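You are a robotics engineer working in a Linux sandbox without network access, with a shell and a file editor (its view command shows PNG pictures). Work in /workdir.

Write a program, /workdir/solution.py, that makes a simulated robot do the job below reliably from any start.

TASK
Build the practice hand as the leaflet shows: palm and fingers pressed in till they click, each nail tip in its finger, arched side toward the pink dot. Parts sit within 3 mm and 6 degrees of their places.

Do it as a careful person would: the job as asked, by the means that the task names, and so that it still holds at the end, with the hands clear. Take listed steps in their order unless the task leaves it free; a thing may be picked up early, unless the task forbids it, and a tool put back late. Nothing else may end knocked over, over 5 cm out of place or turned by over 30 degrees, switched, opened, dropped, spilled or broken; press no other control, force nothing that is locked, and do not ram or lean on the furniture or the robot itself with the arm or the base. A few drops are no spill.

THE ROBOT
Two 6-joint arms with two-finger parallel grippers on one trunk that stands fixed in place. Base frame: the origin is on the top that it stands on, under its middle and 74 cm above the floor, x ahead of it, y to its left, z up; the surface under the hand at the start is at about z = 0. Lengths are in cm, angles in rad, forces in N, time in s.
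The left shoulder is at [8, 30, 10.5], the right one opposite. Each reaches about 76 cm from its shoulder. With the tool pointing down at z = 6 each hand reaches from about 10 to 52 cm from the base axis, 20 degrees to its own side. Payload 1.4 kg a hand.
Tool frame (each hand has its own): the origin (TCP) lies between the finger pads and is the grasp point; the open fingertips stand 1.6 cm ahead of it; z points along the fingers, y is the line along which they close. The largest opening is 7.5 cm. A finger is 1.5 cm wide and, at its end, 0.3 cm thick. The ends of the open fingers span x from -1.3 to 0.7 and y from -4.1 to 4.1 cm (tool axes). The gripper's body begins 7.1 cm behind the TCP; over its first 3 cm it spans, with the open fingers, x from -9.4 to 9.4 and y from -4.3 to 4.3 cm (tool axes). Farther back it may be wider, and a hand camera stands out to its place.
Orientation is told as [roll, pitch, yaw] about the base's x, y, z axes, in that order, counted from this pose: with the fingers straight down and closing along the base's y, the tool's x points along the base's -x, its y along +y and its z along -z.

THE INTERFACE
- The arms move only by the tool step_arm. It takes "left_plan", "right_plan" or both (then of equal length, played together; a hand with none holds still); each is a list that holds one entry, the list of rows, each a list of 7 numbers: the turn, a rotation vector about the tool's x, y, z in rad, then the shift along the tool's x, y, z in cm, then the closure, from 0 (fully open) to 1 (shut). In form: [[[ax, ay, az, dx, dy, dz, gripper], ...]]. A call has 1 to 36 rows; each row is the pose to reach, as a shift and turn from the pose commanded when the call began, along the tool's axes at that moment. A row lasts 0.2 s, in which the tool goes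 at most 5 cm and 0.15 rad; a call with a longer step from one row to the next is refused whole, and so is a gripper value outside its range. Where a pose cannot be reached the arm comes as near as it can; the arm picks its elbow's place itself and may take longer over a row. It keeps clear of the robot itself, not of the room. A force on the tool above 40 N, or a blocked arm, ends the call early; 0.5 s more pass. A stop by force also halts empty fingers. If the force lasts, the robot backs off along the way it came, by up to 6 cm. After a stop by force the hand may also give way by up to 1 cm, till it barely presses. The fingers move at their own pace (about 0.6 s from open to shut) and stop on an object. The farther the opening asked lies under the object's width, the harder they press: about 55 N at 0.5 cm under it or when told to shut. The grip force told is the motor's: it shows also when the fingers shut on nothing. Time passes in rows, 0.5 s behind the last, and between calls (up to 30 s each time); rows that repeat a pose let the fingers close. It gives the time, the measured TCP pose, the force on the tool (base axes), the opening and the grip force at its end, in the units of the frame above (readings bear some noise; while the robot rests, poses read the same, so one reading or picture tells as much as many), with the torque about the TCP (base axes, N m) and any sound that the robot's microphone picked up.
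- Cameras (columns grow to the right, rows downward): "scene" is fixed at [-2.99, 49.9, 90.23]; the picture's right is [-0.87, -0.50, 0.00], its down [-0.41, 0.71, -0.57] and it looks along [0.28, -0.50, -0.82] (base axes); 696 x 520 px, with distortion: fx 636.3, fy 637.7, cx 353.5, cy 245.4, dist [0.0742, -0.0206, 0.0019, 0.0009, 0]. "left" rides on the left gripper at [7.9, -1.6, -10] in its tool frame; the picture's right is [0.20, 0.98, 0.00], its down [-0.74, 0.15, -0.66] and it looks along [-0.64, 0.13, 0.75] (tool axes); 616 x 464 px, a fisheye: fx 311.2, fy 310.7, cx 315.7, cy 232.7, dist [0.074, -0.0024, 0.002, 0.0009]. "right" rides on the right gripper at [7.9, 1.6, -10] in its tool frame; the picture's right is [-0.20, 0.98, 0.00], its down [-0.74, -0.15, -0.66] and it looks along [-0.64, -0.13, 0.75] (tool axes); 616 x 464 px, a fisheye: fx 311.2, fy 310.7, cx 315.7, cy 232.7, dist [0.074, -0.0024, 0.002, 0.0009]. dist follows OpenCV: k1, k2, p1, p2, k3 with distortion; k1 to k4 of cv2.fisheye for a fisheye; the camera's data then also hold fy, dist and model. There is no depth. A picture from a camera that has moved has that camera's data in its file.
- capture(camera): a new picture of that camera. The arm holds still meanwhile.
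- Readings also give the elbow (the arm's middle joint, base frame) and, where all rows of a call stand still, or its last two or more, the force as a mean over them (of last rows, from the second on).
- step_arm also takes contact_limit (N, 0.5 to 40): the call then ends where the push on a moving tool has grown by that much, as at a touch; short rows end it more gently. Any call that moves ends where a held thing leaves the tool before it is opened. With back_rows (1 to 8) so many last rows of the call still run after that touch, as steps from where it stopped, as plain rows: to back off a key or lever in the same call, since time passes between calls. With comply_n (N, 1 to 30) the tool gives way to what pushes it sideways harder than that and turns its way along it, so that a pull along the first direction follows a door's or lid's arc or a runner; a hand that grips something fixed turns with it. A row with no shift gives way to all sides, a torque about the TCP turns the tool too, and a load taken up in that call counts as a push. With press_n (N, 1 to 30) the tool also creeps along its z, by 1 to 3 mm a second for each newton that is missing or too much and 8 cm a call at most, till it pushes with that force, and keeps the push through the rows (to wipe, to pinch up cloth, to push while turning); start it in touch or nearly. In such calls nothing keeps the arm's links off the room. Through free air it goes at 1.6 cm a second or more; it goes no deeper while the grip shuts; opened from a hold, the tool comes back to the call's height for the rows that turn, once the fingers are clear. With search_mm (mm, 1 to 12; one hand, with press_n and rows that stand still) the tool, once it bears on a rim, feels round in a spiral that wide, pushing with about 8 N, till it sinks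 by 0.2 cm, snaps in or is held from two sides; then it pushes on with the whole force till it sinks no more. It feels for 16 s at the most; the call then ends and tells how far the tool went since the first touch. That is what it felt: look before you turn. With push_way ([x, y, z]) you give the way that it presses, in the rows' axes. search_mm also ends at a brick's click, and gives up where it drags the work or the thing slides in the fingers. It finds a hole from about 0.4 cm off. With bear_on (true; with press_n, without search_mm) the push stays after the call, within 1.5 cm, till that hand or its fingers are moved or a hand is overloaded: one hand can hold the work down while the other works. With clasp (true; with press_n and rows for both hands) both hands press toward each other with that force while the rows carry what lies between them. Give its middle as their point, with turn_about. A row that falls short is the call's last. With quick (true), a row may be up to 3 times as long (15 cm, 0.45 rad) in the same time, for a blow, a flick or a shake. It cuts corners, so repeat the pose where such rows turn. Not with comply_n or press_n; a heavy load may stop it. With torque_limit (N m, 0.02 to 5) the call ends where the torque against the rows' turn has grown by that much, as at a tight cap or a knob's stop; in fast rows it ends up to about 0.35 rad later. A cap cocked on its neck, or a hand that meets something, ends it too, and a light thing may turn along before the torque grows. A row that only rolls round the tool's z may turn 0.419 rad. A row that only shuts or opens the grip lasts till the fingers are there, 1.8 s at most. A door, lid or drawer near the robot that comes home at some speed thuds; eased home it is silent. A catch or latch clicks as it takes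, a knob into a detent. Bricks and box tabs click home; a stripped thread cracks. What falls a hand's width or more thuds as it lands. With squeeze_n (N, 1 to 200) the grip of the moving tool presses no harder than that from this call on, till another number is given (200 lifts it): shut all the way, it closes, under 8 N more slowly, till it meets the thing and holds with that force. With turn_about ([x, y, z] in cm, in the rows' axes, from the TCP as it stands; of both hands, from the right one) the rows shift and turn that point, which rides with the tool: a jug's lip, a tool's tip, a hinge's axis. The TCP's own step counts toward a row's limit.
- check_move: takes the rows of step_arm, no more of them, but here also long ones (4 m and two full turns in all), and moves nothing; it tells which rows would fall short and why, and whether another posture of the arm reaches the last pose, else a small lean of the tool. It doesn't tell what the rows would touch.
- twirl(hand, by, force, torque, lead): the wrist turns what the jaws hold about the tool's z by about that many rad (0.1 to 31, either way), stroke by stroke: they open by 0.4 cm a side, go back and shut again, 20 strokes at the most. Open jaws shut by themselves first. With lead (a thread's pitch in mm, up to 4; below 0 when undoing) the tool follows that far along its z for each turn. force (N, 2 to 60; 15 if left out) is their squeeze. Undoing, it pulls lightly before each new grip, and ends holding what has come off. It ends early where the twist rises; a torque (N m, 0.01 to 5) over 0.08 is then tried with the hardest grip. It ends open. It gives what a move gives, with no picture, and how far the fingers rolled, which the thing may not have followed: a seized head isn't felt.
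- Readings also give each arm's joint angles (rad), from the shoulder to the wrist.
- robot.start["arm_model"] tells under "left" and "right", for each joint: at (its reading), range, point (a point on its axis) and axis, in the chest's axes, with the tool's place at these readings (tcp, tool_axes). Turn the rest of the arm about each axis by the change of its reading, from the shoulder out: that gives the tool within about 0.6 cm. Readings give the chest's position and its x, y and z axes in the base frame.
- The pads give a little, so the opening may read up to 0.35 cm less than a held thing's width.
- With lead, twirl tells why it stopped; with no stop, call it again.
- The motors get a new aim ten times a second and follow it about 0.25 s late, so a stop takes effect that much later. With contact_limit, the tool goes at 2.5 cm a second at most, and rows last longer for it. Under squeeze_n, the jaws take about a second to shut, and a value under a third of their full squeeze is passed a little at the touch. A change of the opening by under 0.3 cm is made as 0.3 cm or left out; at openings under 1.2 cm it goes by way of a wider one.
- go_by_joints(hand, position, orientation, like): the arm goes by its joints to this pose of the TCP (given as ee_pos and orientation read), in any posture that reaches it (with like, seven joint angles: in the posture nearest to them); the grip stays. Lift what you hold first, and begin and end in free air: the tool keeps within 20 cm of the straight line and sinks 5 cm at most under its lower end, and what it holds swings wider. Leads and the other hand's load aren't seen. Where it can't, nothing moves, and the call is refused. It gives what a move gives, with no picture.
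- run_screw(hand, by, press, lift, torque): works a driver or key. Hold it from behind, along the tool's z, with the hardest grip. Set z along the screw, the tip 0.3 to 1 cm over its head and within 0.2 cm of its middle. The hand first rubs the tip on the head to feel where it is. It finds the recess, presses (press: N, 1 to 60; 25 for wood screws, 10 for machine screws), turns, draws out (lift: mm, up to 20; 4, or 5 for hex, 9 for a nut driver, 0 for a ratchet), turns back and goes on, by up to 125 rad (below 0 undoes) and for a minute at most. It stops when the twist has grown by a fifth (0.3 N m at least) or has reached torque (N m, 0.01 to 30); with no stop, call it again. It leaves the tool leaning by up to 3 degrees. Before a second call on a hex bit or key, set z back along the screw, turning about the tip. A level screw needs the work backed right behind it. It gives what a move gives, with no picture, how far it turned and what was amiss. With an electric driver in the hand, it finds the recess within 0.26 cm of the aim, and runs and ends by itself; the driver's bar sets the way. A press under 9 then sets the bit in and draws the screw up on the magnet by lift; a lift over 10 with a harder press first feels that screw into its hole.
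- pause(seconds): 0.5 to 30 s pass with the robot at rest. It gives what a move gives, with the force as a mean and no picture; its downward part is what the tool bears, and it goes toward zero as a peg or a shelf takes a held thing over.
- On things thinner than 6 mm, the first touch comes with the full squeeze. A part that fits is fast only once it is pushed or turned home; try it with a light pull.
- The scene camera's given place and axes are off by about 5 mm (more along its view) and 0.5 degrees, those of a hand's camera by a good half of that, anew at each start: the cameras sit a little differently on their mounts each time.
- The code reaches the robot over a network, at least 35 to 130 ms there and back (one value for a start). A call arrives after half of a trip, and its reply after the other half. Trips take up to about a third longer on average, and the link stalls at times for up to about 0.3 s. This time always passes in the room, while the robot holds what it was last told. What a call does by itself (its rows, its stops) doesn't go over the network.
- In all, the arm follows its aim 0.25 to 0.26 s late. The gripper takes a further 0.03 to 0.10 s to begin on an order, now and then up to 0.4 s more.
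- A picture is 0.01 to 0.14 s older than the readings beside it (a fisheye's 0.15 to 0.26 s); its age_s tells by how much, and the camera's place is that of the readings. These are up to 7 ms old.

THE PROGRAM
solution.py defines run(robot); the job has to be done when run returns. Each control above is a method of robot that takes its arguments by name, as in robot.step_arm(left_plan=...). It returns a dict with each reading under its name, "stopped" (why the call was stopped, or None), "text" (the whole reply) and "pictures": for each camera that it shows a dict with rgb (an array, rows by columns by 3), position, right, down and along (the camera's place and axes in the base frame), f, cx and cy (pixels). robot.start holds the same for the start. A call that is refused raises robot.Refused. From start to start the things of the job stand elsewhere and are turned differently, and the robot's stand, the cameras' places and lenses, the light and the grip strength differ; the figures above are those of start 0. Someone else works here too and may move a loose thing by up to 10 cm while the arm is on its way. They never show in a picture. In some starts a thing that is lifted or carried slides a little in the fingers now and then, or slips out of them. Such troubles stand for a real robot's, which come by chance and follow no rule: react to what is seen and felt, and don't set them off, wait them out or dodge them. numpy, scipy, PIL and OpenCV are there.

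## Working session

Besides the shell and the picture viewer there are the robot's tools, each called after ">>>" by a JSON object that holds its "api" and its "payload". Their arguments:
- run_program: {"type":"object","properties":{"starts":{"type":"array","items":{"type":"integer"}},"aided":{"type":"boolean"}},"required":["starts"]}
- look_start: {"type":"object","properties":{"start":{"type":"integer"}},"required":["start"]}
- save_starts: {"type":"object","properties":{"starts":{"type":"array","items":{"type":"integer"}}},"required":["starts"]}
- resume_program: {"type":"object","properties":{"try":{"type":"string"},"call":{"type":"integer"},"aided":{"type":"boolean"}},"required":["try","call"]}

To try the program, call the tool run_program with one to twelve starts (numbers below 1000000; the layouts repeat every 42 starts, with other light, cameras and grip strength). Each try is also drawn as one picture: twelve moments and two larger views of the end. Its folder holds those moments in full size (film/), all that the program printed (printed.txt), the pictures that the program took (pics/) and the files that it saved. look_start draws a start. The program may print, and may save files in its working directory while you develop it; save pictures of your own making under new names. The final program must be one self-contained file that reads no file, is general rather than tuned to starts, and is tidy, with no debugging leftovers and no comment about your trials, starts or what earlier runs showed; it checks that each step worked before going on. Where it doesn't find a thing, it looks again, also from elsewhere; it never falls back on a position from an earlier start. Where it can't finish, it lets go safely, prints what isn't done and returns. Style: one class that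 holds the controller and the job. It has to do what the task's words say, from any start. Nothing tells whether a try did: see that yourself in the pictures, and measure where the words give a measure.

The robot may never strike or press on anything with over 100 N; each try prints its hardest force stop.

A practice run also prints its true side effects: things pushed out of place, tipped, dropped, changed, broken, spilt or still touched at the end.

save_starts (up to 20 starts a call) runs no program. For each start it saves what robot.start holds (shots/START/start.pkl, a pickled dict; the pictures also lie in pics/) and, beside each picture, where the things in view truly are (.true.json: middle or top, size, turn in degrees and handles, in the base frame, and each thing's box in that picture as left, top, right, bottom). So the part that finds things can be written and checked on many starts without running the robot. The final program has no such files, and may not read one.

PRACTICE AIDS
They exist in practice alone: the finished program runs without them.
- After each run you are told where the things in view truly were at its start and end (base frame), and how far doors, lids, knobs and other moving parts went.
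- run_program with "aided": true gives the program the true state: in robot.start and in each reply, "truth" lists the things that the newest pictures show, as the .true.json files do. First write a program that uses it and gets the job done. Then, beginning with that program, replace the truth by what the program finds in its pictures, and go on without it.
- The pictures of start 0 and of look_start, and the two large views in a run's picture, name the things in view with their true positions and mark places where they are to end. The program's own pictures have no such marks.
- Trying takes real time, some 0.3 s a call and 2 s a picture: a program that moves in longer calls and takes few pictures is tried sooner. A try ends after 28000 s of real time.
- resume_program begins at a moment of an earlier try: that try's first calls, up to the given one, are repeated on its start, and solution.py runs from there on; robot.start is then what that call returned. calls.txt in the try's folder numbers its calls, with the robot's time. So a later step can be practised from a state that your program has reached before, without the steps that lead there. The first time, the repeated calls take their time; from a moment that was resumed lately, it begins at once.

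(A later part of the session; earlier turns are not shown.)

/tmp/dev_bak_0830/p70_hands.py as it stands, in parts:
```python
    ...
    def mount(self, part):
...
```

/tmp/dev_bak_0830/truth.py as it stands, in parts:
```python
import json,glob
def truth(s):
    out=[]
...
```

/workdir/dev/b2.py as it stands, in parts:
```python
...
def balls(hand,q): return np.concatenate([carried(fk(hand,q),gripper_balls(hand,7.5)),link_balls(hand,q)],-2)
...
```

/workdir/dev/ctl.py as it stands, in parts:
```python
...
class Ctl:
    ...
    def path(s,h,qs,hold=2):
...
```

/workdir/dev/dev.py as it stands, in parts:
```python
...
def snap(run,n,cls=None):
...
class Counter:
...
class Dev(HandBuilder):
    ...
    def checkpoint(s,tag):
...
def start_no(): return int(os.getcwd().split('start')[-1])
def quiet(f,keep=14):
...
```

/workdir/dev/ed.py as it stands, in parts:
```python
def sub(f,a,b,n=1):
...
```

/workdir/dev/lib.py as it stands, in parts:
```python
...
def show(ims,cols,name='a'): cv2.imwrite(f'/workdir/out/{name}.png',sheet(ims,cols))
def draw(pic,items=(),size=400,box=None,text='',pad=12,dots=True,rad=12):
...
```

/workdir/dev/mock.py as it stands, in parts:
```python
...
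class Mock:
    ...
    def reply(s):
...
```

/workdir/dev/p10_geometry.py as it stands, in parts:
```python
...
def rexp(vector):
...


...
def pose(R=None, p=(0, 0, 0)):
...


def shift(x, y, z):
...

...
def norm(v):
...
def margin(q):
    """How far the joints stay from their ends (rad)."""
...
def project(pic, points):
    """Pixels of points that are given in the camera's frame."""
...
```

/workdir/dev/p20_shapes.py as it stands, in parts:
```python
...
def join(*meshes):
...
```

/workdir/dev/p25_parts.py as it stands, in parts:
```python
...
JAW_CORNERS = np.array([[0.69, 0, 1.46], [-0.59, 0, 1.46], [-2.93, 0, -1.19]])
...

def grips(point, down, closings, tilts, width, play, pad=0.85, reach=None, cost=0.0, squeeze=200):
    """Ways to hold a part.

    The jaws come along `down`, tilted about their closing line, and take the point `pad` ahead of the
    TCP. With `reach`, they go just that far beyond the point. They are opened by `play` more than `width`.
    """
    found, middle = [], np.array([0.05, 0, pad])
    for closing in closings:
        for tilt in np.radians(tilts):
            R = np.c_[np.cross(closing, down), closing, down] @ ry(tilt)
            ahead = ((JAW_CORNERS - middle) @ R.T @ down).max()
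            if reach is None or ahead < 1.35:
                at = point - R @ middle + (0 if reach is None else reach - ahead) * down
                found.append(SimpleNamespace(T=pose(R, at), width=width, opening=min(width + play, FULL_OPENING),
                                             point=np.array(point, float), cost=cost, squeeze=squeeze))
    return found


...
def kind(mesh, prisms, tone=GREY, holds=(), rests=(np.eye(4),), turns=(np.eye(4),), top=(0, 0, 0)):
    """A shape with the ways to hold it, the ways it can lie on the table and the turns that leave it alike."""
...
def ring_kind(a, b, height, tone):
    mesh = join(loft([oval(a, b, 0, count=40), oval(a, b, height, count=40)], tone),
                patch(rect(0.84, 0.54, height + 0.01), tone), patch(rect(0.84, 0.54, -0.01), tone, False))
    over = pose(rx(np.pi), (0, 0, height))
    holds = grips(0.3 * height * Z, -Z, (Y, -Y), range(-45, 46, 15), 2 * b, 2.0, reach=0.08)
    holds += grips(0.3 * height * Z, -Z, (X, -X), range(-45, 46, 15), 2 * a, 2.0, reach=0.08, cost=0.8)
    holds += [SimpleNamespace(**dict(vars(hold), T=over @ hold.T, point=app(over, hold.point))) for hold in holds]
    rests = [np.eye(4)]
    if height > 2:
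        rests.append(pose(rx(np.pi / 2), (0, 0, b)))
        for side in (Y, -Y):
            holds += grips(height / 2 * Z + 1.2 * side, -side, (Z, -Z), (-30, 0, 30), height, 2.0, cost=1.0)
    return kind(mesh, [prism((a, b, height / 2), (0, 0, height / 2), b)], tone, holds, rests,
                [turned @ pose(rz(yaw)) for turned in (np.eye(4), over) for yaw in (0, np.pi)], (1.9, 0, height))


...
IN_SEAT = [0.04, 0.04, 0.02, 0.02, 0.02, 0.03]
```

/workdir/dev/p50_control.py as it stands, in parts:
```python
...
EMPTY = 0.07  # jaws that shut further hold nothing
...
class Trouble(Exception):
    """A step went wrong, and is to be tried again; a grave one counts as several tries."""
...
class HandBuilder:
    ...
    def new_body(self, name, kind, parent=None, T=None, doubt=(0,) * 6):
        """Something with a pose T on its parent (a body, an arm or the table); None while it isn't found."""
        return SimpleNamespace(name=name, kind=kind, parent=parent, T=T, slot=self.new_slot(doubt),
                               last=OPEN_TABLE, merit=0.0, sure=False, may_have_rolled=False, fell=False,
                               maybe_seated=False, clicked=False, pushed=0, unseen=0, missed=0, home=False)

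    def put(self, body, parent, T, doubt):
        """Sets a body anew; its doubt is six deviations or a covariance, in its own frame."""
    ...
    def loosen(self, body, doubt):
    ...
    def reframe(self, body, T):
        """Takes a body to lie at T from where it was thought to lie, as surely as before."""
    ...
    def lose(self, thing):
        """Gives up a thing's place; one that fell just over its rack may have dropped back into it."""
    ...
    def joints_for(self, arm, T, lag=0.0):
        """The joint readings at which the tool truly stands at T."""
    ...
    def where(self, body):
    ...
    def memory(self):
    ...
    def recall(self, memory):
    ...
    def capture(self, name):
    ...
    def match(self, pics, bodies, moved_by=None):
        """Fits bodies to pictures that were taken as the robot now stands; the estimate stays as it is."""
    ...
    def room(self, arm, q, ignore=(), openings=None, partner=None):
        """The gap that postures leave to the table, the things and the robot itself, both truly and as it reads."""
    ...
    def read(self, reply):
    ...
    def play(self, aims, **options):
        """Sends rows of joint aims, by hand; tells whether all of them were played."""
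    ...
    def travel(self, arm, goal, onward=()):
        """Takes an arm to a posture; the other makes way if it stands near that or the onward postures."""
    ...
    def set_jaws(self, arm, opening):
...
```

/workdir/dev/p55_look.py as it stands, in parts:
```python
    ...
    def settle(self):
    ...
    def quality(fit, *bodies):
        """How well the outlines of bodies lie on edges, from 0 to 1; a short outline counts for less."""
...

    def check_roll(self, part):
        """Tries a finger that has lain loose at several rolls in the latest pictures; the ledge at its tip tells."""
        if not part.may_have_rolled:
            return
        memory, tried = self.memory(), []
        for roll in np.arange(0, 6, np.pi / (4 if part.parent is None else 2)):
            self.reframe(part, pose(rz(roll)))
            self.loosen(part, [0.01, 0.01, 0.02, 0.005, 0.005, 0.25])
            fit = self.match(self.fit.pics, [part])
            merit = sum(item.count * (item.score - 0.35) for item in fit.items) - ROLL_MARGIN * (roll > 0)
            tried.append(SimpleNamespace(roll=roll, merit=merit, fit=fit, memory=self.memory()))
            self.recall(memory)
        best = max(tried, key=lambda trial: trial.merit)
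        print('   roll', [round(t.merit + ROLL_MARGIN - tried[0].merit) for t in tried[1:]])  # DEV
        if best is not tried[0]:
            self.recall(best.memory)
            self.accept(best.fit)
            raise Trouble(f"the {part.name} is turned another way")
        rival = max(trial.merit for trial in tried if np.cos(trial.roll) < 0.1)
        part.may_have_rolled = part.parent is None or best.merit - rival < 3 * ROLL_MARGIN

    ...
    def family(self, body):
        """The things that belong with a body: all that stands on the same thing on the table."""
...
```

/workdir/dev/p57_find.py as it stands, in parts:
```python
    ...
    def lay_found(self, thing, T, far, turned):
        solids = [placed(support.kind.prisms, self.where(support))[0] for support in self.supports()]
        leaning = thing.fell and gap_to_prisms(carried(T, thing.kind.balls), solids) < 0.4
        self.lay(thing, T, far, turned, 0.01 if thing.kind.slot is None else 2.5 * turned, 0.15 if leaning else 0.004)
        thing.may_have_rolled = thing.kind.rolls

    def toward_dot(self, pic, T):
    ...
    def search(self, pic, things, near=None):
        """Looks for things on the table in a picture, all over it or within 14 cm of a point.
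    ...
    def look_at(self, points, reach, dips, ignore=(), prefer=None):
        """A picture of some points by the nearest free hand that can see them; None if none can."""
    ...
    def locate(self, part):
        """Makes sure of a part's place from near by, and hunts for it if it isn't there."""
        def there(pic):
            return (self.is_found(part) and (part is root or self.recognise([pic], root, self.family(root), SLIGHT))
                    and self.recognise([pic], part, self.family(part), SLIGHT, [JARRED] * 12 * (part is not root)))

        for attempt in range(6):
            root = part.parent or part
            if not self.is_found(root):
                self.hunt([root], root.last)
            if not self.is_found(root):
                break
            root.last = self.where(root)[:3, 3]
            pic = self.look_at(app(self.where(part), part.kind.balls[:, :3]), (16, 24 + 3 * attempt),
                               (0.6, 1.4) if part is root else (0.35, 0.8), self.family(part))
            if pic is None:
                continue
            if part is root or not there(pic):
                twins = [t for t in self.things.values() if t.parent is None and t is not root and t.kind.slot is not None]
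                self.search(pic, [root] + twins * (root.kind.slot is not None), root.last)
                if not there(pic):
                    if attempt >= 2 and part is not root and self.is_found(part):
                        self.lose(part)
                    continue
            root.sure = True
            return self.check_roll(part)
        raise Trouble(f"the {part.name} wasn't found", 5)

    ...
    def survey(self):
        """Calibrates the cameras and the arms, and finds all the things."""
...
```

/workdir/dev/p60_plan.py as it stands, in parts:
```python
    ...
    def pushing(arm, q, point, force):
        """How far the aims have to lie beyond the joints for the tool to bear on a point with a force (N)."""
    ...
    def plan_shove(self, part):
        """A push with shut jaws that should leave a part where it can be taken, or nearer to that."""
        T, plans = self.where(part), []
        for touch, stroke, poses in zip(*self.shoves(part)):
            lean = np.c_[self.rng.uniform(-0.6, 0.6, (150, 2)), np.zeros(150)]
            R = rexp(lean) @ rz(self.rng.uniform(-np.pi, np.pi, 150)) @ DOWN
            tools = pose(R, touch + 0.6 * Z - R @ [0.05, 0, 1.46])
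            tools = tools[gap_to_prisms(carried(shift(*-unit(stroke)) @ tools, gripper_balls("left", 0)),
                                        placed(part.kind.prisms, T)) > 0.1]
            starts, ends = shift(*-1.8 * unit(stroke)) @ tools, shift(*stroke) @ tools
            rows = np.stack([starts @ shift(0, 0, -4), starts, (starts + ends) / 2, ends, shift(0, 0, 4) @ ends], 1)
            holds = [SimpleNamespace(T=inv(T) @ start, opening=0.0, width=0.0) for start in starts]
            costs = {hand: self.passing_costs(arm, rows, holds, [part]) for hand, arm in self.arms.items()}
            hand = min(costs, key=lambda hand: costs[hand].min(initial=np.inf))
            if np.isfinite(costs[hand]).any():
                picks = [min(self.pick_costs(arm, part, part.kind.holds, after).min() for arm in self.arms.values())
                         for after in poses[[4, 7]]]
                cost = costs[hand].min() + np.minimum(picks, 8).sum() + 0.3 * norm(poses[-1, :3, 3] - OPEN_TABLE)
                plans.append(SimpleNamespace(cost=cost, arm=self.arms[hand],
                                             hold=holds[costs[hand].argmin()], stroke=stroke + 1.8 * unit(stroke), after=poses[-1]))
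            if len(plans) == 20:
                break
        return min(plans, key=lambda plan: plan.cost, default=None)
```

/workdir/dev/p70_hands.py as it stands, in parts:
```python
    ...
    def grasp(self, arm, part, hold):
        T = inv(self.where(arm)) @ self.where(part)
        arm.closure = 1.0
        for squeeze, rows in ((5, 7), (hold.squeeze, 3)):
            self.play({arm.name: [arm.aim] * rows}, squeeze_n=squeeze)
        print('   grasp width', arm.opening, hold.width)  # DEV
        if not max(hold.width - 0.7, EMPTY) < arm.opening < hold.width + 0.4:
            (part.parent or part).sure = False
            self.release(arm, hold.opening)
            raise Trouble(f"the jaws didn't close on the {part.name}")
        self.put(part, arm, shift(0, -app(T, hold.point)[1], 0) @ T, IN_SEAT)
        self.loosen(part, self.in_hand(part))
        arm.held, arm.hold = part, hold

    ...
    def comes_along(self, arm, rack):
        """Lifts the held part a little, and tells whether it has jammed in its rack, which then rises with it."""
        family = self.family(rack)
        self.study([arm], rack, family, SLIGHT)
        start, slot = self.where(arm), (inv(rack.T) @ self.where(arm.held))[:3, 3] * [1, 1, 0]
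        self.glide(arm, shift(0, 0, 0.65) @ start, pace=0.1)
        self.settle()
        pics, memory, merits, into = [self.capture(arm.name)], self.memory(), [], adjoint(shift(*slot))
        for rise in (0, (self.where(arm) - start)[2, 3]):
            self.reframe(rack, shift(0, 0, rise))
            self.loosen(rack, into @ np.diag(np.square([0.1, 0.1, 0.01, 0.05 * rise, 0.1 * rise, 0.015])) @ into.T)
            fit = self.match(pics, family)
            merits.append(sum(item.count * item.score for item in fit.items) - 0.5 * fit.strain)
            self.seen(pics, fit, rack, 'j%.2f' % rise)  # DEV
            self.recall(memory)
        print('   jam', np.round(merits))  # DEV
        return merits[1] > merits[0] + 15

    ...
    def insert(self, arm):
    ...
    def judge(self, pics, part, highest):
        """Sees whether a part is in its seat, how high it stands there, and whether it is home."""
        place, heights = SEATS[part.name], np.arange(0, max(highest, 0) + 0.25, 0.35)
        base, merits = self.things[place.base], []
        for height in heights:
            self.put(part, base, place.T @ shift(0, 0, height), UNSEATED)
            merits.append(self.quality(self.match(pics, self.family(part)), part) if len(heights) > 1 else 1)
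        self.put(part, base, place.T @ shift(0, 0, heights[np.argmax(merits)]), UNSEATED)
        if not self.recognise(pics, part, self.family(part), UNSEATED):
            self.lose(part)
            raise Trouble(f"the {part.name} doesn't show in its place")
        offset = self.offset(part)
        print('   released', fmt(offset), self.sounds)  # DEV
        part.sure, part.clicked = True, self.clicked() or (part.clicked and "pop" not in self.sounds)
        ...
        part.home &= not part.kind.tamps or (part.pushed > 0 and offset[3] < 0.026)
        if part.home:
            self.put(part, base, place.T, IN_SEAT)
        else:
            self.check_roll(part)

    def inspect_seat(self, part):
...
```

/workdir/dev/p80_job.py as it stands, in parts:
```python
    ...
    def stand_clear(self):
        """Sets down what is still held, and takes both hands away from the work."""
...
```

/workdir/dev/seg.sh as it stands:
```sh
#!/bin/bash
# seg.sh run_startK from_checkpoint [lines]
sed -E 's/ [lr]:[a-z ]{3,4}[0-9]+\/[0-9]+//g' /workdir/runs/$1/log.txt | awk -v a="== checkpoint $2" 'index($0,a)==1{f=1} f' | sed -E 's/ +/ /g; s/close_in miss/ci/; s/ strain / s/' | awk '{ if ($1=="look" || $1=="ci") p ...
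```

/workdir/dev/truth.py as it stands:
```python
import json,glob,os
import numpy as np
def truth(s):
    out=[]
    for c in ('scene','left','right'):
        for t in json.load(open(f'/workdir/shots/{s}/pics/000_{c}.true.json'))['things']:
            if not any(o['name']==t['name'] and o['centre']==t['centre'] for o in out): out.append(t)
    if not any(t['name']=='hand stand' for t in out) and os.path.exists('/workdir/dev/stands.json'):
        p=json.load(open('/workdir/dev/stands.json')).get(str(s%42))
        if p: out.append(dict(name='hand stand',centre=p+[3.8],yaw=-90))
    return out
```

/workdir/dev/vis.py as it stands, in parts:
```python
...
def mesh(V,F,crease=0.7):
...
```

```bash
cd /workdir/dev; grep -h "^errors\|dot\|leaflet" ../runs/041*/log.txt | cut -c1-150; W=330 ./seg.sh 041_start164 survey 30 | cut -c1-330; for s in 160 166 173; do grep -h "^R \|  jam" ../runs/041_start$s/log.txt | paste - - | sed 's/  */ /g'; done
```

```text
      leaflet 12 1.89
errors stand:0.2,1 finge:0.4,1 tip r:0.8,1 cuff:0.1,2 wrist:0.3,1 palm:0.1,1 thumb:0.7,1 short:0.6,1
      leaflet 12 1.93
errors stand:0.5,0 leafl:0.6,1 finge:0.5,1 tip r:0.3,1 cuff:0.6,1 wrist:0.6,0 palm:0.8,1 thumb:0.5,3 short:0.5,1
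      leaflet 13 1.92
errors stand:1.0,1 leafl:1.7,3 finge:1.8,1 tip r:1.0,1 cuff:0.7,1 wrist:1.2,3 palm:0.6,2 thumb:0.8,172 short:1.1,3
      leaflet 17 1.96
errors stand:1.1,1 finge:1.3,2 tip r:0.9,2 cuff:1.2,1 wrist:0.7,1 palm:0.9,1 thumb:1.4,7 short:1.6,5
== checkpoint survey: call 66 t=142
errors stand:0.5,0 leafl:0.6,1 finge:0.5,1 tip r:0.3,1 cuff:0.6,1 wrist:0.6,0 palm:0.8,1 thumb:0.5,3 short:0.5,1
 look 19 tip ra q0.81 try0 s2; look 20 purple q0.60 try8 s0; look 21 tip ra q0.84 try0 s7; ci 2.2 [ 0.013 -0.692 0.041]; ci 0 [0.408 0.09 0.539]; grasp width 0.95 1.0
 look 22 tip ra q0.81 try8 s6; look 23 tip ra q0.81 tryj0.00 s0; look 24 tip ra q0.77 tryj0.53 s23; jam [342. 317.]
R purple nail tw 0 said False rack z 0.70 tilt 0
 look 25 tip ra q0.76 try8 s7; look 26 purple q0.59 try26 s3; look 27 tip ra q0.80 try8 s1; ci 2.2 [-0.647 -0.371 -0.253]; ci 0 [-0.456 0.657 -0.375]; grasp width 0.91 1.0
 ! 104 step_arm stopped in row 7 (right hand): the held thing left the tool; the commanded pose is now the measured one {'stopped in row 7 (right hand)': 'the held thing left the tool; the commanded pose is now the measured one'}
the purple nail slipped out of the right hand
 look 28 tip ra q0.79 try8 s17; look 29 purple q0.62 try26 s5; look 30 tip ra q0.80 try8 s2; ci 2.2 [-0.097 -0.453 0.714]; ci 0 [-0.653 0.359 -0.279]; ! 119 step_arm None {'heard': 'thud'}
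 grasp width 0.62 1.0
 look 31 tip ra q0.05 try8 s0; look 32 tip ra q0.05 tryj0.00 s0; look 33 tip ra q0.05 tryj0.48 s0; jam [18. 17.]
R purple nail tw 2 said False rack z 1.00 tilt 3
 look 34 tip ra q0.06 try8 s0; search 35 tip r+1.8/68,1.6/60
 look 36 tip ra q0.83 try8 s8; look 37 yellow q0.00 try26 s3; look 38 tip ra q0.83 try8 s6; look 39 yellow q0.09 try26 s1; search 40 tip r+2.0/72,1.9/67
 look 41 tip ra q0.83 try8 s1; look 42 yellow q0.38 try26 s10; look 43 tip ra q0.83 try8 s1; look 44 yellow q0.11 try26 s0; search 45 tip r+2.0/70,1.9/66
 look 46 tip ra q0.83 try8 s1; look 47 yellow q0.11 try26 s0; search 48 
 search 49 yello+1.8/71,1.8/71
 search 50 yello+2.1/75,2.1/75
 look 51 yellow q0.75 try0 s0;R none
Traceback (most recent call last):
 File "/workdir/dev/dev.py", line 112, in quiet
 try: f()
 ~^^
 File "solution.py", line 28, in <lambda>
 def run(robot): quiet(lambda: job(robot),4)
 ~~~^^^^^^^
 File "solution.py", line 21, in job
 s.locate(part) if not part.parent.sure else 0
 ^^^^^^^^^^^^^^^^
AttributeError: 'NoneType' object has no attribute 'sure'
 jam [478. 429.]	R purple nail tw 0 said False rack z 0.70 tilt 0
 jam [390. 433.]	R purple nail tw 1 said True rack z 1.00 tilt 3
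 jam [468. 399.]	R purple nail tw 2 said False rack z 0.70 tilt 0
 jam [202. 187.]	R yellow nail tw 0 said False rack z 0.70 tilt 0
 jam [212. 245.]	R yellow nail tw 1 said True rack z 0.90 tilt 2
 jam [200. 153.]	R yellow nail tw 2 said False rack z 0.70 tilt 0
 jam [477. 470.]	R red nail tw 0 said False rack z 0.70 tilt 0
 jam [491. 317.]	R red nail tw 1 said False rack z 0.70 tilt 0
 jam [496. 379.]	R red nail tw 2 said False rack z 0.70 tilt 0
 jam [530. 529.]	R index finger tw 0 said False rack z 0.90 tilt 0
 jam [567. 566.]	R index finger tw 1 said False rack z 0.90 tilt 0
 jam [437. 412.]	R middle finger tw 0 said False rack z 0.90 tilt 0
 jam [323. 317.]	R middle finger tw 1 said False rack z 1.00 tilt 1
 jam [322. 218.]	R teal nail tw 0 said False rack z 0.70 tilt 0
 jam [308. 186.]	R teal nail tw 1 said False rack z 0.70 tilt 0
 jam [343. 226.]	R teal nail tw 2 said False rack z 0.70 tilt 0
 jam [451. 419.]	R purple nail tw 0 said False rack z 0.70 tilt 0
 jam [416. 450.]	R purple nail tw 1 said True rack z 0.90 tilt 2
 jam [444. 396.]	R purple nail tw 2 said False rack z 0.70 tilt 0
 jam [272. 271.]	R yellow nail tw 0 said False rack z 0.70 tilt 0
 jam [244. 176.]	R yellow nail tw 1 said False rack z 0.70 tilt 0
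 jam [263. 136.]	R yellow nail tw 2 said False rack z 0.70 tilt 0
 jam [493. 480.]	R red nail tw 0 said False rack z 0.70 tilt 0
 jam [459. 459.]	R red nail tw 1 said False rack z 0.80 tilt 3
 jam [468. 465.]	R red nail tw 2 said False rack z 0.70 tilt 0
 jam [614. 588.]	R index finger tw 0 said False rack z 0.90 tilt 0
 jam [578. 576.]	R index finger tw 1 said False rack z 0.90 tilt 0
 jam [574. 489.]	R middle finger tw 0 said False rack z 0.90 tilt 0
 jam [535. 572.]	R middle finger tw 1 said True rack z 1.10 tilt 1
 jam [272. 262.]	R teal nail tw 0 said False rack z 0.70 tilt 0
 jam [103. 100.]	R teal nail tw 1 said False rack z 0.70 tilt 1
 jam [281. 274.]	R teal nail tw 2 said False rack z 0.70 tilt 0
 jam [476. 464.]	R purple nail tw 0 said False rack z 0.70 tilt 0
 jam [281. 389.]	R purple nail tw 1 said True rack z 1.10 tilt 5
 jam [464. 380.]	R purple nail tw 2 said False rack z 0.70 tilt 0
 jam [220. 190.]	R yellow nail tw 0 said False rack z 0.70 tilt 0
 jam [247. 247.]	R yellow nail tw 1 said False rack z 0.70 tilt 0
 jam [156. 113.]	R yellow nail tw 2 said False rack z 0.70 tilt 0
 jam [442. 399.]	R red nail tw 0 said False rack z 0.70 tilt 0
 jam [287. 155.]	R red nail tw 1 said False rack z 0.70 tilt 0
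 jam [473. 409.]	R red nail tw 2 said False rack z 0.70 tilt 0
 jam [480. 449.]	R index finger tw 0 said False rack z 0.90 tilt 0
 jam [501. 501.]	R index finger tw 1 said False rack z 0.90 tilt 1
 jam [455. 416.]	R middle finger tw 0 said False rack z 0.90 tilt 0
 jam [543. 548.]	R middle finger tw 1 said False rack z 1.00 tilt 1
 jam [310. 229.]	R teal nail tw 0 said False rack z 0.70 tilt 0
 jam [287. 250.]	R teal nail tw 1 said False rack z 0.80 tilt 2
 jam [298. 234.]	R teal nail tw 2 said False rack z 0.70 tilt 0
```

View /workdir/runs/041_start164/film.png

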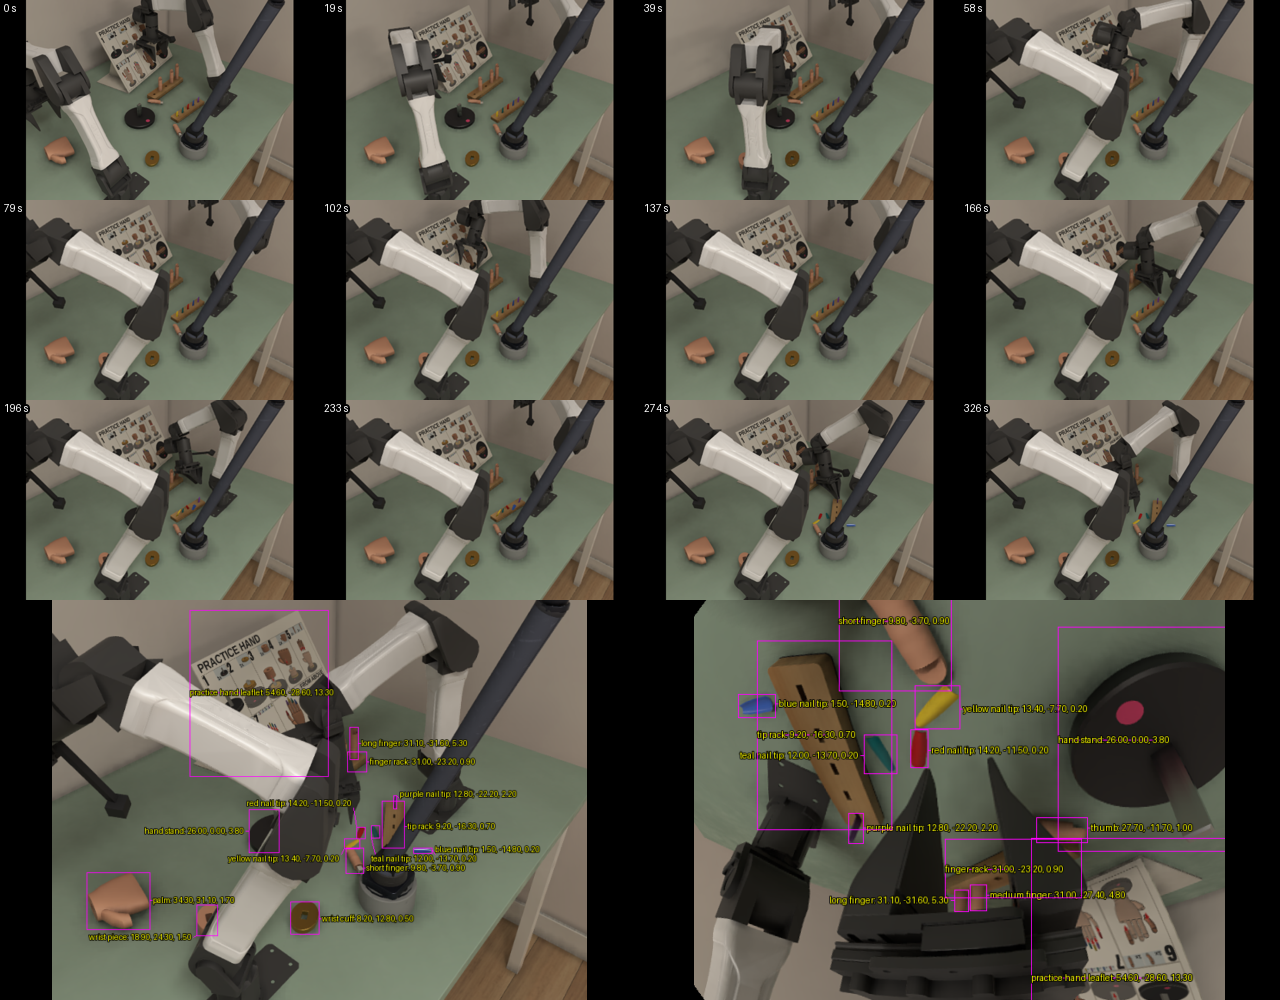

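```bash
cd /workdir/dev; cat > e1.py <<'E'
import glob,re
for f in sorted(glob.glob('/workdir/runs/0[34]*/log.txt')):
    r=f.split('/')[3]
    if r[:3] in('041',) or r[:3]<'033': continue
    L=open(f).read().splitlines(); out=[]
    for i,l in enumerate(L):
        if l.startswith('pick') and 'nail' in l and re.search(r'y \[\s*-?1\.',l):
            w=[x for x in L[i+1:i+14] if 'grasp width' in x]; nxt=[x for x in L[i+1:] if not x.startswith((' ','held'))][0]
            out.append(l.split()[1][:3]+' '+l.split()[3][0]+l.split()[4]+' z'+l.split('tool z')[1].split(']')[0].split()[-2]+' w'+(w[0].split()[2] if w else '-')+(' ok' if nxt.startswith('==') else ' !'+nxt.split(': ')[-1][:32]))
    if out: print(r,int(r.split('start')[1])%42,' | '.join(out))
E
python e1.py
```

```text
033_start47 5 pur r4.4 z0.5 w0.88 ok | tea r4.8 z0.766 w0.87 ok | blu r5.3 z0.5 w0.86 ok
033_start49 7 red l4.0 z0.5 w0.87 ok | yel l4.3 z0.643 w0.92 ok
033_start55 13 red l4.0 z0.5 w0.9 ok | pur l4.4 z0.5 w0.86 ok | yel l4.2 z0.643 w0.86 ok | tea l4.7 z0.766 w0.83 ok | blu l5.7 z0.643 w0.86 ok
034_start100 16 red l4.0 z0.5 w0.88 ok | pur l4.5 z0.643 w0.88 ok | yel l4.6 z0.643 w0.92 ok
034_start93 9 red l6.4 z1. w0.23 !the jaws didn't close on the red | red l11.1 z-1. w0.23 !the jaws didn't close on the red | red l12.4 z-1. w0.23 !the jaws didn't close on the red | red l6.8 z1. w0.2 !the jaws didn't close on the red | red l8.3 z1. w0.0 !the jaws didn't close on the red
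034_start94 10 pur r4.5 z0.643 w0.85 ok | yel r4.4 z0.643 w0.89 ok | blu r6.2 z0.5 w0.93 ok
034_start99 15 red l4.0 z0.342 w0.88 ok | yel l4.2 z0.643 w0.85 ok
037_start118 34 red l4.0 z0.342 w0.88 ok | yel l4.3 z0.643 w0.91 ok
037_start125 41 pur r6.1 z0.866 w0.9 ok
037_start89 5 pur r4.4 z0.5 w0.9 ok | tea r5.0 z0.766 w0.9 ok | blu r5.4 z0.643 w0.9 ok
038_start106 22 tea l4.9 z0.766 w0.75 ok
038_start107 23 red l3.9 z0.342 w0.9 ok | pur r101.8 z1. w0.0 !the jaws didn't close on the pur | pur r11.6 z-1. w0.75 !the purple nail slipped out of t | pur r104.8 z1. w0.0 !the jaws didn't close on the pur
038_start97 13 red l4.0 z0.5 w0.89 ok | pur l4.4 z0.643 w0.82 !the purple nail slipped out of t
040_start139 13 red l3.9 z0.342 w0.99 ok | pur l4.4 z0.5 w0.95 ok | yel l4.2 z0.643 w0.88 ok | tea l5.0 z0.766 w0.88 ok | blu l5.6 z0.5 w0.88 ok
040_start149 23 red l3.8 z0.342 w0.95 ok | yel l4.2 z0.5 w0.93 ok
040_start164 38 pur r11.1 z-0.174 w0.94 !the purple nail slipped out of t
040_start166 40 tea l5.4 z0.766 w0.94 ok | blu r5.7 z0.5 w0.94 ok
```

```bash
cd /workdir/runs; ls -d 03[2-9]_* 040_* | wc -l; for f in 03[2-9]_*/log.txt 040_*/log.txt; do n=$(grep -c "slipped out" $f); if [ $n -gt 0 ]; then echo "$(dirname $f): $(grep "slipped out" $f | sed 's/:.*//' | tr '\n' ',') => $(grep -h "^Not done\|^The hand is" $f | cut -c1-80)"; fi; done; cd ../dev; W=260 ./seg.sh 038_start97 red 45 | cut -c1-260
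```

```text
59
032_start4: palm, => Not done: ring finger, thumb, short finger, red nail, purple nail, yellow nail, 
032_start7: palm, => Not done: short finger, red nail, purple nail, yellow nail, teal nail, blue nail
034_start101: palm, => The hand is built.
034_start102: palm, => The hand is built.
034_start104: palm, => The hand is built.
034_start92: palm, => Not done: palm, index finger, middle finger, ring finger, thumb, short finger, r
035_start92: R A (60,) 6.55 [6.56 6.51] ( -2.5 -22.6   0.7|-4.9 -0.3 -26.6) the palm slipped out of the left hand, => 
038_start107: purple nail,purple nail, => Not done: purple nail, yellow nail, teal nail, blue nail
038_start97: wrist piece,purple nail, => Not done: purple nail, yellow nail, teal nail, blue nail
040_start164: purple nail, => Not done: purple nail, yellow nail, teal nail, blue nail
== checkpoint red nail: call 578 t=1098
 TRUE red nail -0,0,1/0/0 stand [36.0, 25.0] -90.0
pick purple nail left 4.4 tool z [ 0. 0.643 -0.766] y [-1. 0. 0.]
 look 123 tip ra q0.83 try0 s4; ci 2.2 [-2.691 -4.334 -3.232]; ci 2.2 [2.038 0.178 1.127]; ci 0 [-1.603 0.603 -0.207]; grasp width 0.82 1.0
 look 124 purple q0.75 try0 s3;held 1.2 False
 ! 595 step_arm stopped in row 17 (left hand): the held thing left the tool; the commanded pose is now the measured one {'heard': 'thud, thud', 'stopped in row 17 (left hand)': 'the held thing left the tool; the commanded pose is now the measured one'}
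purple nail: the purple nail slipped out of the left hand
 search 125 
 search 126 
 search 127 
 search 128 
 search 129 
 search 130 
 search 131 
 search 132 
 search 133 
 search 134 
 search 135 
 search 136 
 search 137 
 search 138 
 search 139 
 search 140 
 search 141 
 search 142 
 search 143 
 search 144 
 search 145 
 search 146 
 search 147 
 search 148 
 search 149 
purple nail: the purple nail wasn't found
 search 150 
 search 151 
 search 152 
 search 153 
 search 154 
 search 155 
 search 156 
 search 157 
 search 158 
 search 159 
 search 160 
 search 161 
```

```bash
cd /workdir/dev; ls ../runs/038_start97 | grep -v "^[ls][0-9]\|^c_"; tail -3 ../runs/038_start97/log.txt | cut -c1-400; grep -n "wrist piece:" -B8 -A16 ../runs/038_start97/log.txt | cut -c1-170 | sed -E 's/ [lr]:[a-z ]{3,4}[0-9]+\/[0-9]+//g' | head -40
```

```text
calls.txt
film
film.png
log.txt
pics
printed.txt
solution.py
Not done: purple nail, yellow nail, teal nail, blue nail
 END cuf:0,0,0/0/0 wri:0,0,0/0/0 pal:0,0,0/0/0 ind:-0,0,1/-1/0 mid:-0,0,0/0/0 rin:0,0,1/0/0 thu:1,0,0/0/0 sho:0,0,0/0/0 red:-0,0,1/0/0 pur:-29,-1541,-937/122/90 yel:226,-10,-188/-9/0 tea:238,-16,-177/-9/0 blu:283,-27,-162/-9/0
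ODD pur:-29,-1541,-937/122/90 yel:226,-10,-188/-9/0 tea:238,-16,-177/-9/0 blu:283,-27,-162/-9/0
53-pick wrist piece left 0.8 tool z [-0.259  0.    -0.966] y [ 0. -1.  0.]
54-      look 40 wrist  q0.81 try0 strain 5
55-   close_in miss 2.2 [-0.404 -0.121 -0.162]
56-   close_in miss 0 [-0.157  1.384 -0.908]
57-   grasp width 3.89 4.02
58-      look 41 wrist  q0.81 try0 strain 1
59-held 0.6 False
60-      ! 136 step_arm stopped in row 5 (left hand): the held thing left the tool; the commanded pose is now the measured one {'stopped in row 5 (left hand)': 'the held 
61:wrist piece: the wrist piece slipped out of the left hand
62-      search 42 wrist+2.5/81,2.5/81 palm+2.4/100,2.2/79 thumb+2.5/100,1.5/40 short+2.4/100,1.5/39
63-      search 43 wrist+2.5/82,2.5/82
64-      look 44 wrist  q0.82 try0 strain 0
65-pick wrist piece left 0.8 tool z [ 0.259  0.    -0.966] y [0. 1. 0.]
66-      look 45 wrist  q0.81 try0 strain 3
67-   close_in miss 2.2 [-0.226  0.979  0.002]
68-   close_in miss 0 [ 0.938  0.812 -1.391]
69-   grasp width 3.89 4.02
70-      look 46 wrist  q0.79 try0 strain 1
71-held 0.6 False
72-      look 47 wrist  q0.78 try0 strain 17
73-      look 48 wrist  q0.76 try0 strain 8
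74-   peck 0 miss ( -0.3  -0.0  -0.9|-0.2  0.4  0.4) off ( -0.7  -0.4   3.0|-0.2  0.5  0.2)
75-      look 49 wrist  q0.76 try0 strain 6
76-   peck 1 miss ( -1.7  -1.0   6.7| 0.2 -0.3  0.3) off ( -1.6  -1.0   0.1| 0.2 -0.2  0.1)
77-      look 50 wrist  q0.77 try0 strain 5
78-   peck 2 miss (  0.4   0.2  -0.2| 0.1 -0.0 -0.3) off (  0.2   0.2  -6.7| 0.1  0.0 -0.2)
79-      look 51 wrist  q0.76 try0 strain 9
80-   down ( -0.0  -0.2   0.0| 0.0 -0.2 -0.1)
81-      look 52 wrist  q0.76 try0 strain 5
82-   released ( -0.1  -0.1   0.1| 0.6 -0.4 -0.1) []
83:== checkpoint wrist piece: call 185 t=335
84-   TRUE wrist piece 0,0,0/0/0 stand [36.0, 25.0] -90.0
85-      search 53 palm+2.6/81,1.1/13
86-      look 54 palm q0.81 try0 strain 10
87-pick palm left 6.4 tool z [ 0. -1. -0.] y [0.247 0.    0.969]
88-      look 55 palm q0.80 try0 strain 3
89-   close_in miss 2.2 [-0.89   1.201 -0.804]
90-   close_in miss 0 [0.099 0.244 0.027]
91-   grasp width 6.83 6.85
92-      look 56 palm q0.79 try0 strain 0
```

View /workdir/runs/038_start97/film.png

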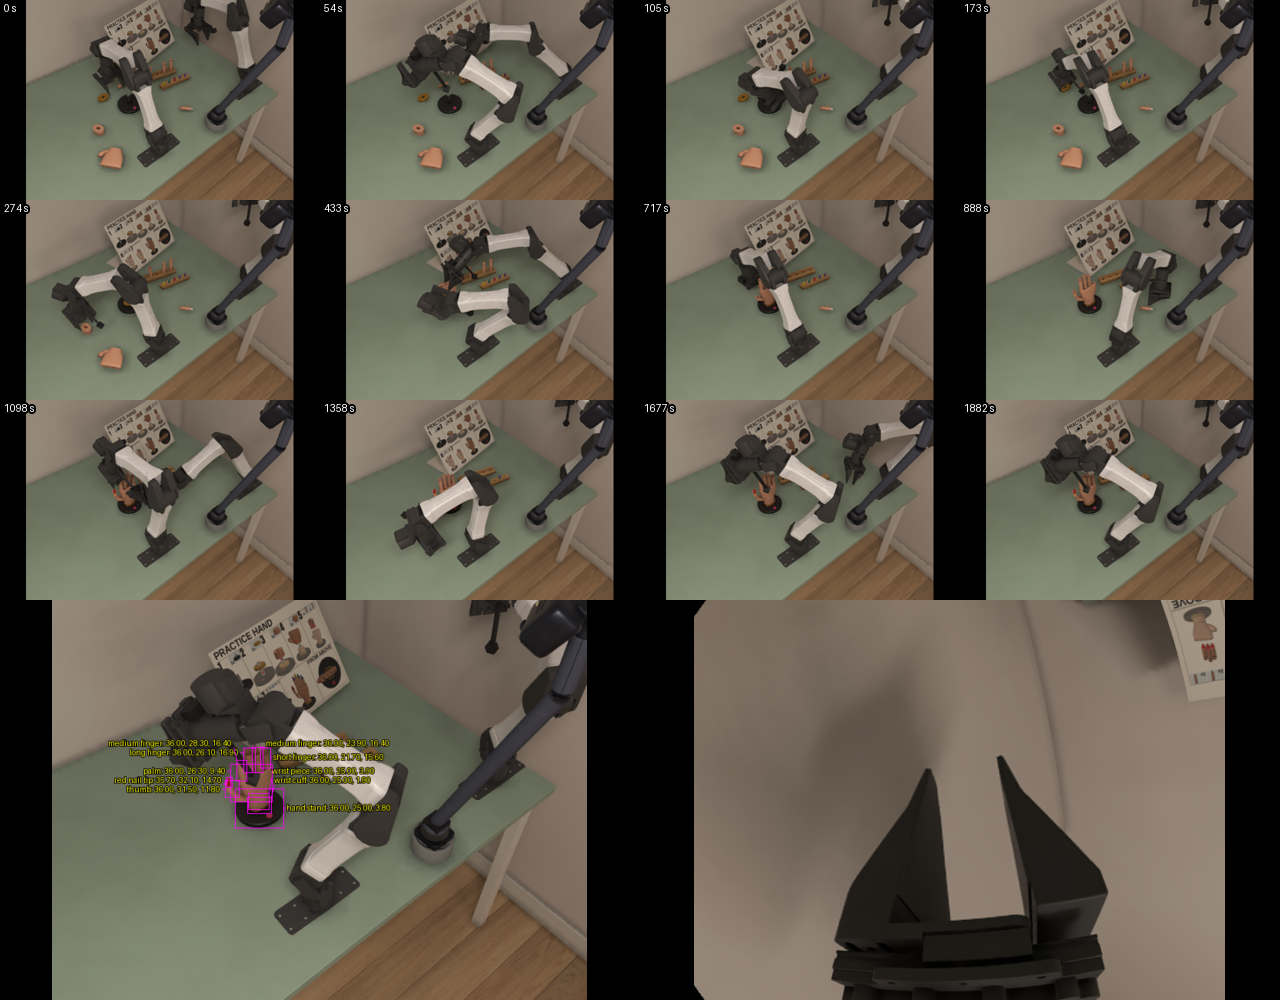

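```bash
cd /workdir/dev; cat > e1.py <<'E'
from dev import *
ims=[]
for run,n,name in (('041_start164',51,'yellow nail'),('040_start164',136,'purple nail')):
    s,p,a=snap(run,n); t=s.things[name]; T0=t.T.copy(); mem=s.memory()
    c=project(p[0],app(inv(s.where(s.cameras[p[0]['name']]))@T0,[0,0,1.76])); print(norm(app(inv(s.where(s.cameras[p[0]['name']]))@T0,[0,0,1.76])), app(inv(T0),s.where(s.cameras[p[0]['name']])[:3,3]))
    for roll in (0,np.pi):
        s.recall(mem); s.reframe(t,pose(rz(roll))); s.loosen(t,SLIGHT); f=s.match(p,[t]); print([(i.count,round(i.score,2)) for i in f.items])
        ims.append(draw(p[0],f.items,400,np.r_[c-40,c+40],str(roll)[:3]))
    ims.append(draw(p[0],[],400,np.r_[c-40,c+40]))
    ims.append(draw(p[0],[],400,np.r_[c-150,c+150]))
show(ims,4)
E
python e1.py
```

```text
16.942149202422417 [  3.72  -13.622  -7.602]
[(66, np.float64(0.83))]
[(79, np.float64(0.71))]
17.898227892077077 [ 5.005 16.633  6.077]
[(72, np.float64(0.79))]
[(71, np.float64(0.82))]
```

View /workdir/out/a.png

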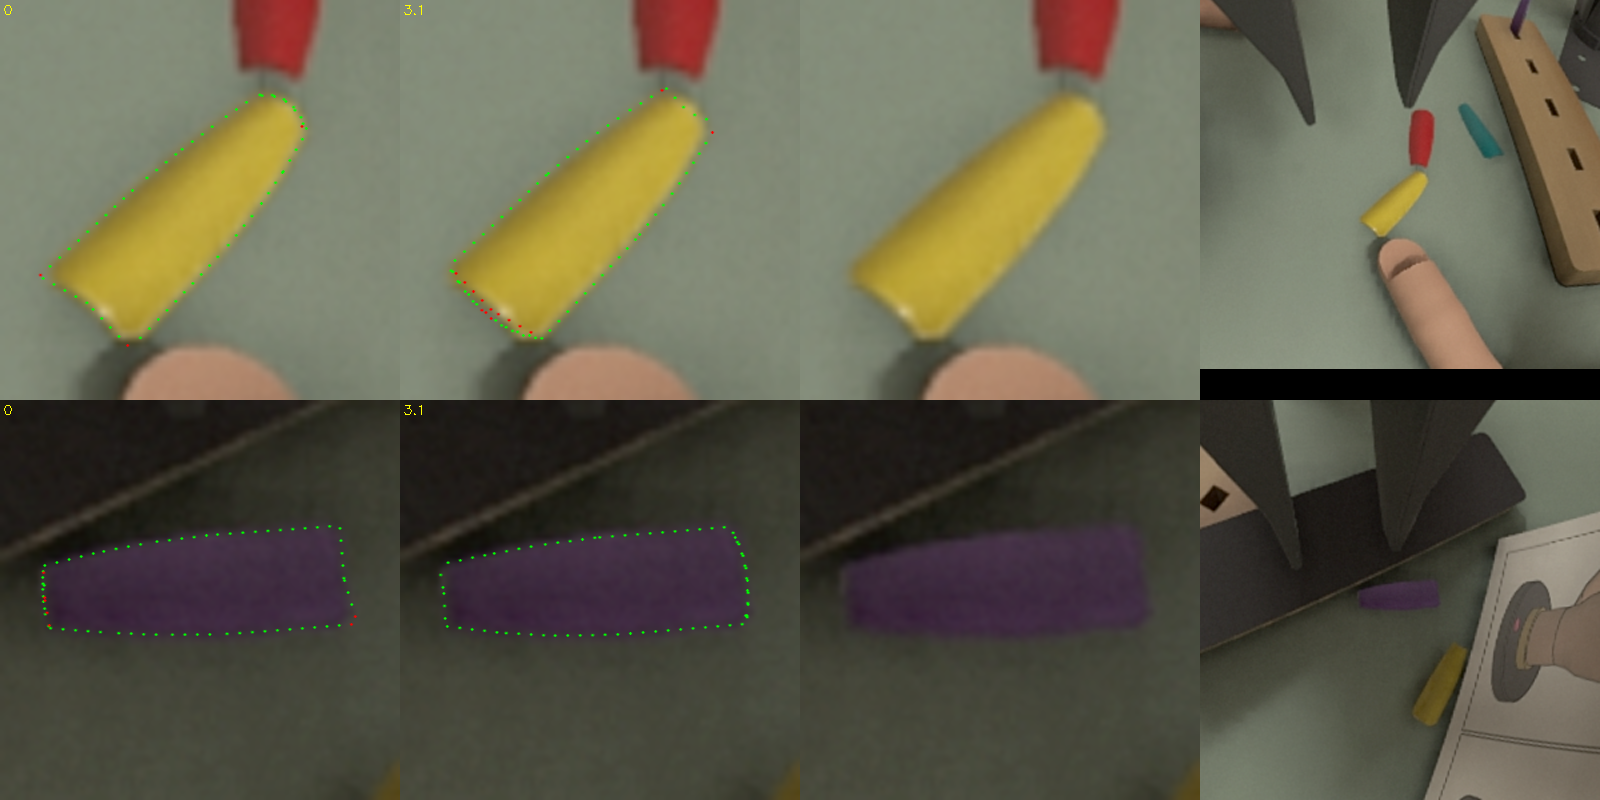

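```bash
cd /workdir/dev; cat > e.py <<'E'
from ed import *
sub('p70_hands.py','merits[0] + 15','merits[0] + 10')
sub('p25_parts.py','''    for side in (Y, -Y):
        holds += grips((0, 0, 0.8), side, (X, -X), (0,), 1.2, 1.5, reach=0.08, cost=1.0, squeeze=8)
''','''    for side in (Y, -Y):
        holds += grips((0, 0, 0.7), side, (X, -X), (0,), 1.2, 1.0, reach=0.08, cost=1.0, squeeze=8, flat=True)
''')
sub('p25_parts.py','reach=None, cost=0.0, squeeze=200):','reach=None, cost=0.0, squeeze=200, flat=False):')
sub('p25_parts.py','''opened by `play` more than `width`.
''','''opened by `play` more than `width`.
    For a `flat` thing their tips are set on what it lies on.
''')
sub('p25_parts.py','cost=cost, squeeze=squeeze))','cost=cost, squeeze=squeeze, flat=flat))')
sub('p70_hands.py','''        T = inv(self.where(arm)) @ self.where(part)
        arm.closure = 1.0
''','''        if hold.flat:
            self.play({arm.name: [arm.aim + self.pushing(arm, arm.q, self.where(arm)[:3, 3], -force * Z) for force in (1, 2, 2.5, 2.5)]})
            print('   flat', app(self.where(arm), JAW_CORNERS[:2])[:, 2] * 10)  # DEV
        T = inv(self.where(arm)) @ self.where(part)
        arm.closure = 1.0
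''')
sub('p70_hands.py','''        if not max(hold.width - 0.7, EMPTY)''','''        if hold.flat and EMPTY < arm.opening < 0.45:  # it has tipped up on its edge
            T, hold, part.arched = shift(0, 0, -0.45) @ T @ pose(rz(np.pi / 2)), SimpleNamespace(**dict(vars(hold), width=0.32)), 0.0
        if not max(hold.width - 0.7, EMPTY)''')
sub('p50_control.py','merit=0.0, sure=False,','merit=0.0, arched=np.inf, sure=False,')
sub('p57_find.py','''        thing.may_have_rolled = thing.kind.rolls
''','''        thing.may_have_rolled, thing.arched = thing.kind.rolls, 0.0 if thing.kind.tamps else np.inf
''')
sub('p55_look.py','''    def check_roll(self, part):
        """Tries a finger that has lain loose at several rolls in the latest pictures; the ledge at its tip tells."""
        if not part.may_have_rolled:
''','''    def check_arch(self, part):
        """Weighs up, look by look, to which side a nail that has lain loose is arched; its ends tell."""
        memory, fits = self.memory(), []
        for roll in (0, np.pi):
            self.reframe(part, pose(rz(roll)))
            self.loosen(part, [0.05, 0.05, 0.1, 0.01, 0.01, 0.05])
            fits.append(self.match(self.fit.pics, [part]))
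            self.recall(memory)
        part.arched += self.quality(fits[0], part) - self.quality(fits[1], part)
        print('   arch %.2f %.2f -> %.2f' % (self.quality(fits[0], part), self.quality(fits[1], part), part.arched))  # DEV
        if part.arched < 0:
            self.reframe(part, pose(rz(np.pi)))
            part.arched, part.home = -part.arched, False
            raise Trouble(f"the {part.name} is arched the other way")

    def check_roll(self, part):
        """Tries a finger that has lain loose at several rolls in the latest pictures; the ledge at its tip tells."""
        if part.arched < 0.3:
            self.check_arch(part)
        if not part.may_have_rolled:
''')
sub('p57_find.py','''            pic = self.look_at(app(self.where(part), part.kind.balls[:, :3]), (16, 24 + 3 * attempt),
                               (0.6, 1.4) if part is root else (0.35, 0.8), self.family(part))
''','''            T, by_its_end = self.where(part), part is root and bool(part.kind.tamps)
            pic = self.look_at(app(T, part.kind.balls[:, :3]), (16 - 3 * by_its_end, 24 + 3 * attempt),
                               (0.6, 1.4) if part is root else (0.35, 0.8), self.family(part),
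                               lambda ways: by_its_end * (2 * abs(ways @ T[:3, 2]) - 0.3 * ways @ T[:3, 2]))
''')
sub('p60_plan.py','''        T, plans = self.where(part), []
''','''        T, plans = self.where(part), []
        height = min(0.4 * app(T, part.kind.mesh.corners)[:, 2].max(), 0.6)
''')
sub('p60_plan.py','lean = np.c_[self.rng.uniform(-0.6, 0.6, (150, 2)), np.zeros(150)]','lean = np.c_[self.rng.uniform(-height, height, (150, 2)), np.zeros(150)]')
sub('p60_plan.py','touch + 0.6 * Z','touch + height * Z')
sub('p70_hands.py','''        if part.home:
            self.put(part, base, place.T, IN_SEAT)
        else:
            self.check_roll(part)
''','''        if not part.home or part.kind.tamps:
            self.check_roll(part)
        if part.home:
            self.put(part, base, place.T, IN_SEAT)
''')
E
python e.py; cat > b_drop.py <<'E'
import sys; sys.path.insert(0,'/workdir/dev')
from dev import *
class B(Dev):
    dropped=(); which=lambda s,n:'nail' in n
    def pick(s,arm,part,hold):
        Dev.pick(s,arm,part,hold)
        if part.name in s.dropped or not s.which(part.name): return
        s.dropped+=(part.name,); r=np.random.default_rng(start_no()*7+len(s.dropped))
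        for _ in range(200):
            T=shift(*r.uniform([-7,-7,0],[7,7,7]))@s.where(arm)@pose(rexp(r.normal(0,0.2,3))); q=s.joints_for(arm,T)
            if margin(q)>0.1 and s.room(arm,q)>1.5: break
        s.travel(arm,q); s.lose(part); arm.held=arm.hold=None; s.set_jaws(arm,min(arm.opening+1.5,7.5)); s.settle()
        raise Trouble('DROPPED')
def job(robot):
    s=B(Counter(robot)); s.survey(); s.checkpoint('survey')
    for name in ['purple nail','yellow nail','teal nail']:
        try: s.mount(s.things[name])
        except Trouble as e: print(e)
        s.stand_clear(); s.robot.capture(camera='scene'); t=s.robot.true[name+' tip'][0]; f=s.robot.true['finger rack'][0]
        print('== checkpoint',name); print('RES',name,s.things[name].home,t['centre'],t['yaw']-f['yaw'],t['tilt'],'t',s.reply['time'])
def run(robot): quiet(lambda: job(robot),14)
E
cp b_drop.py ../solution.py; python -c "import dev"
```

```text
(no output)
```

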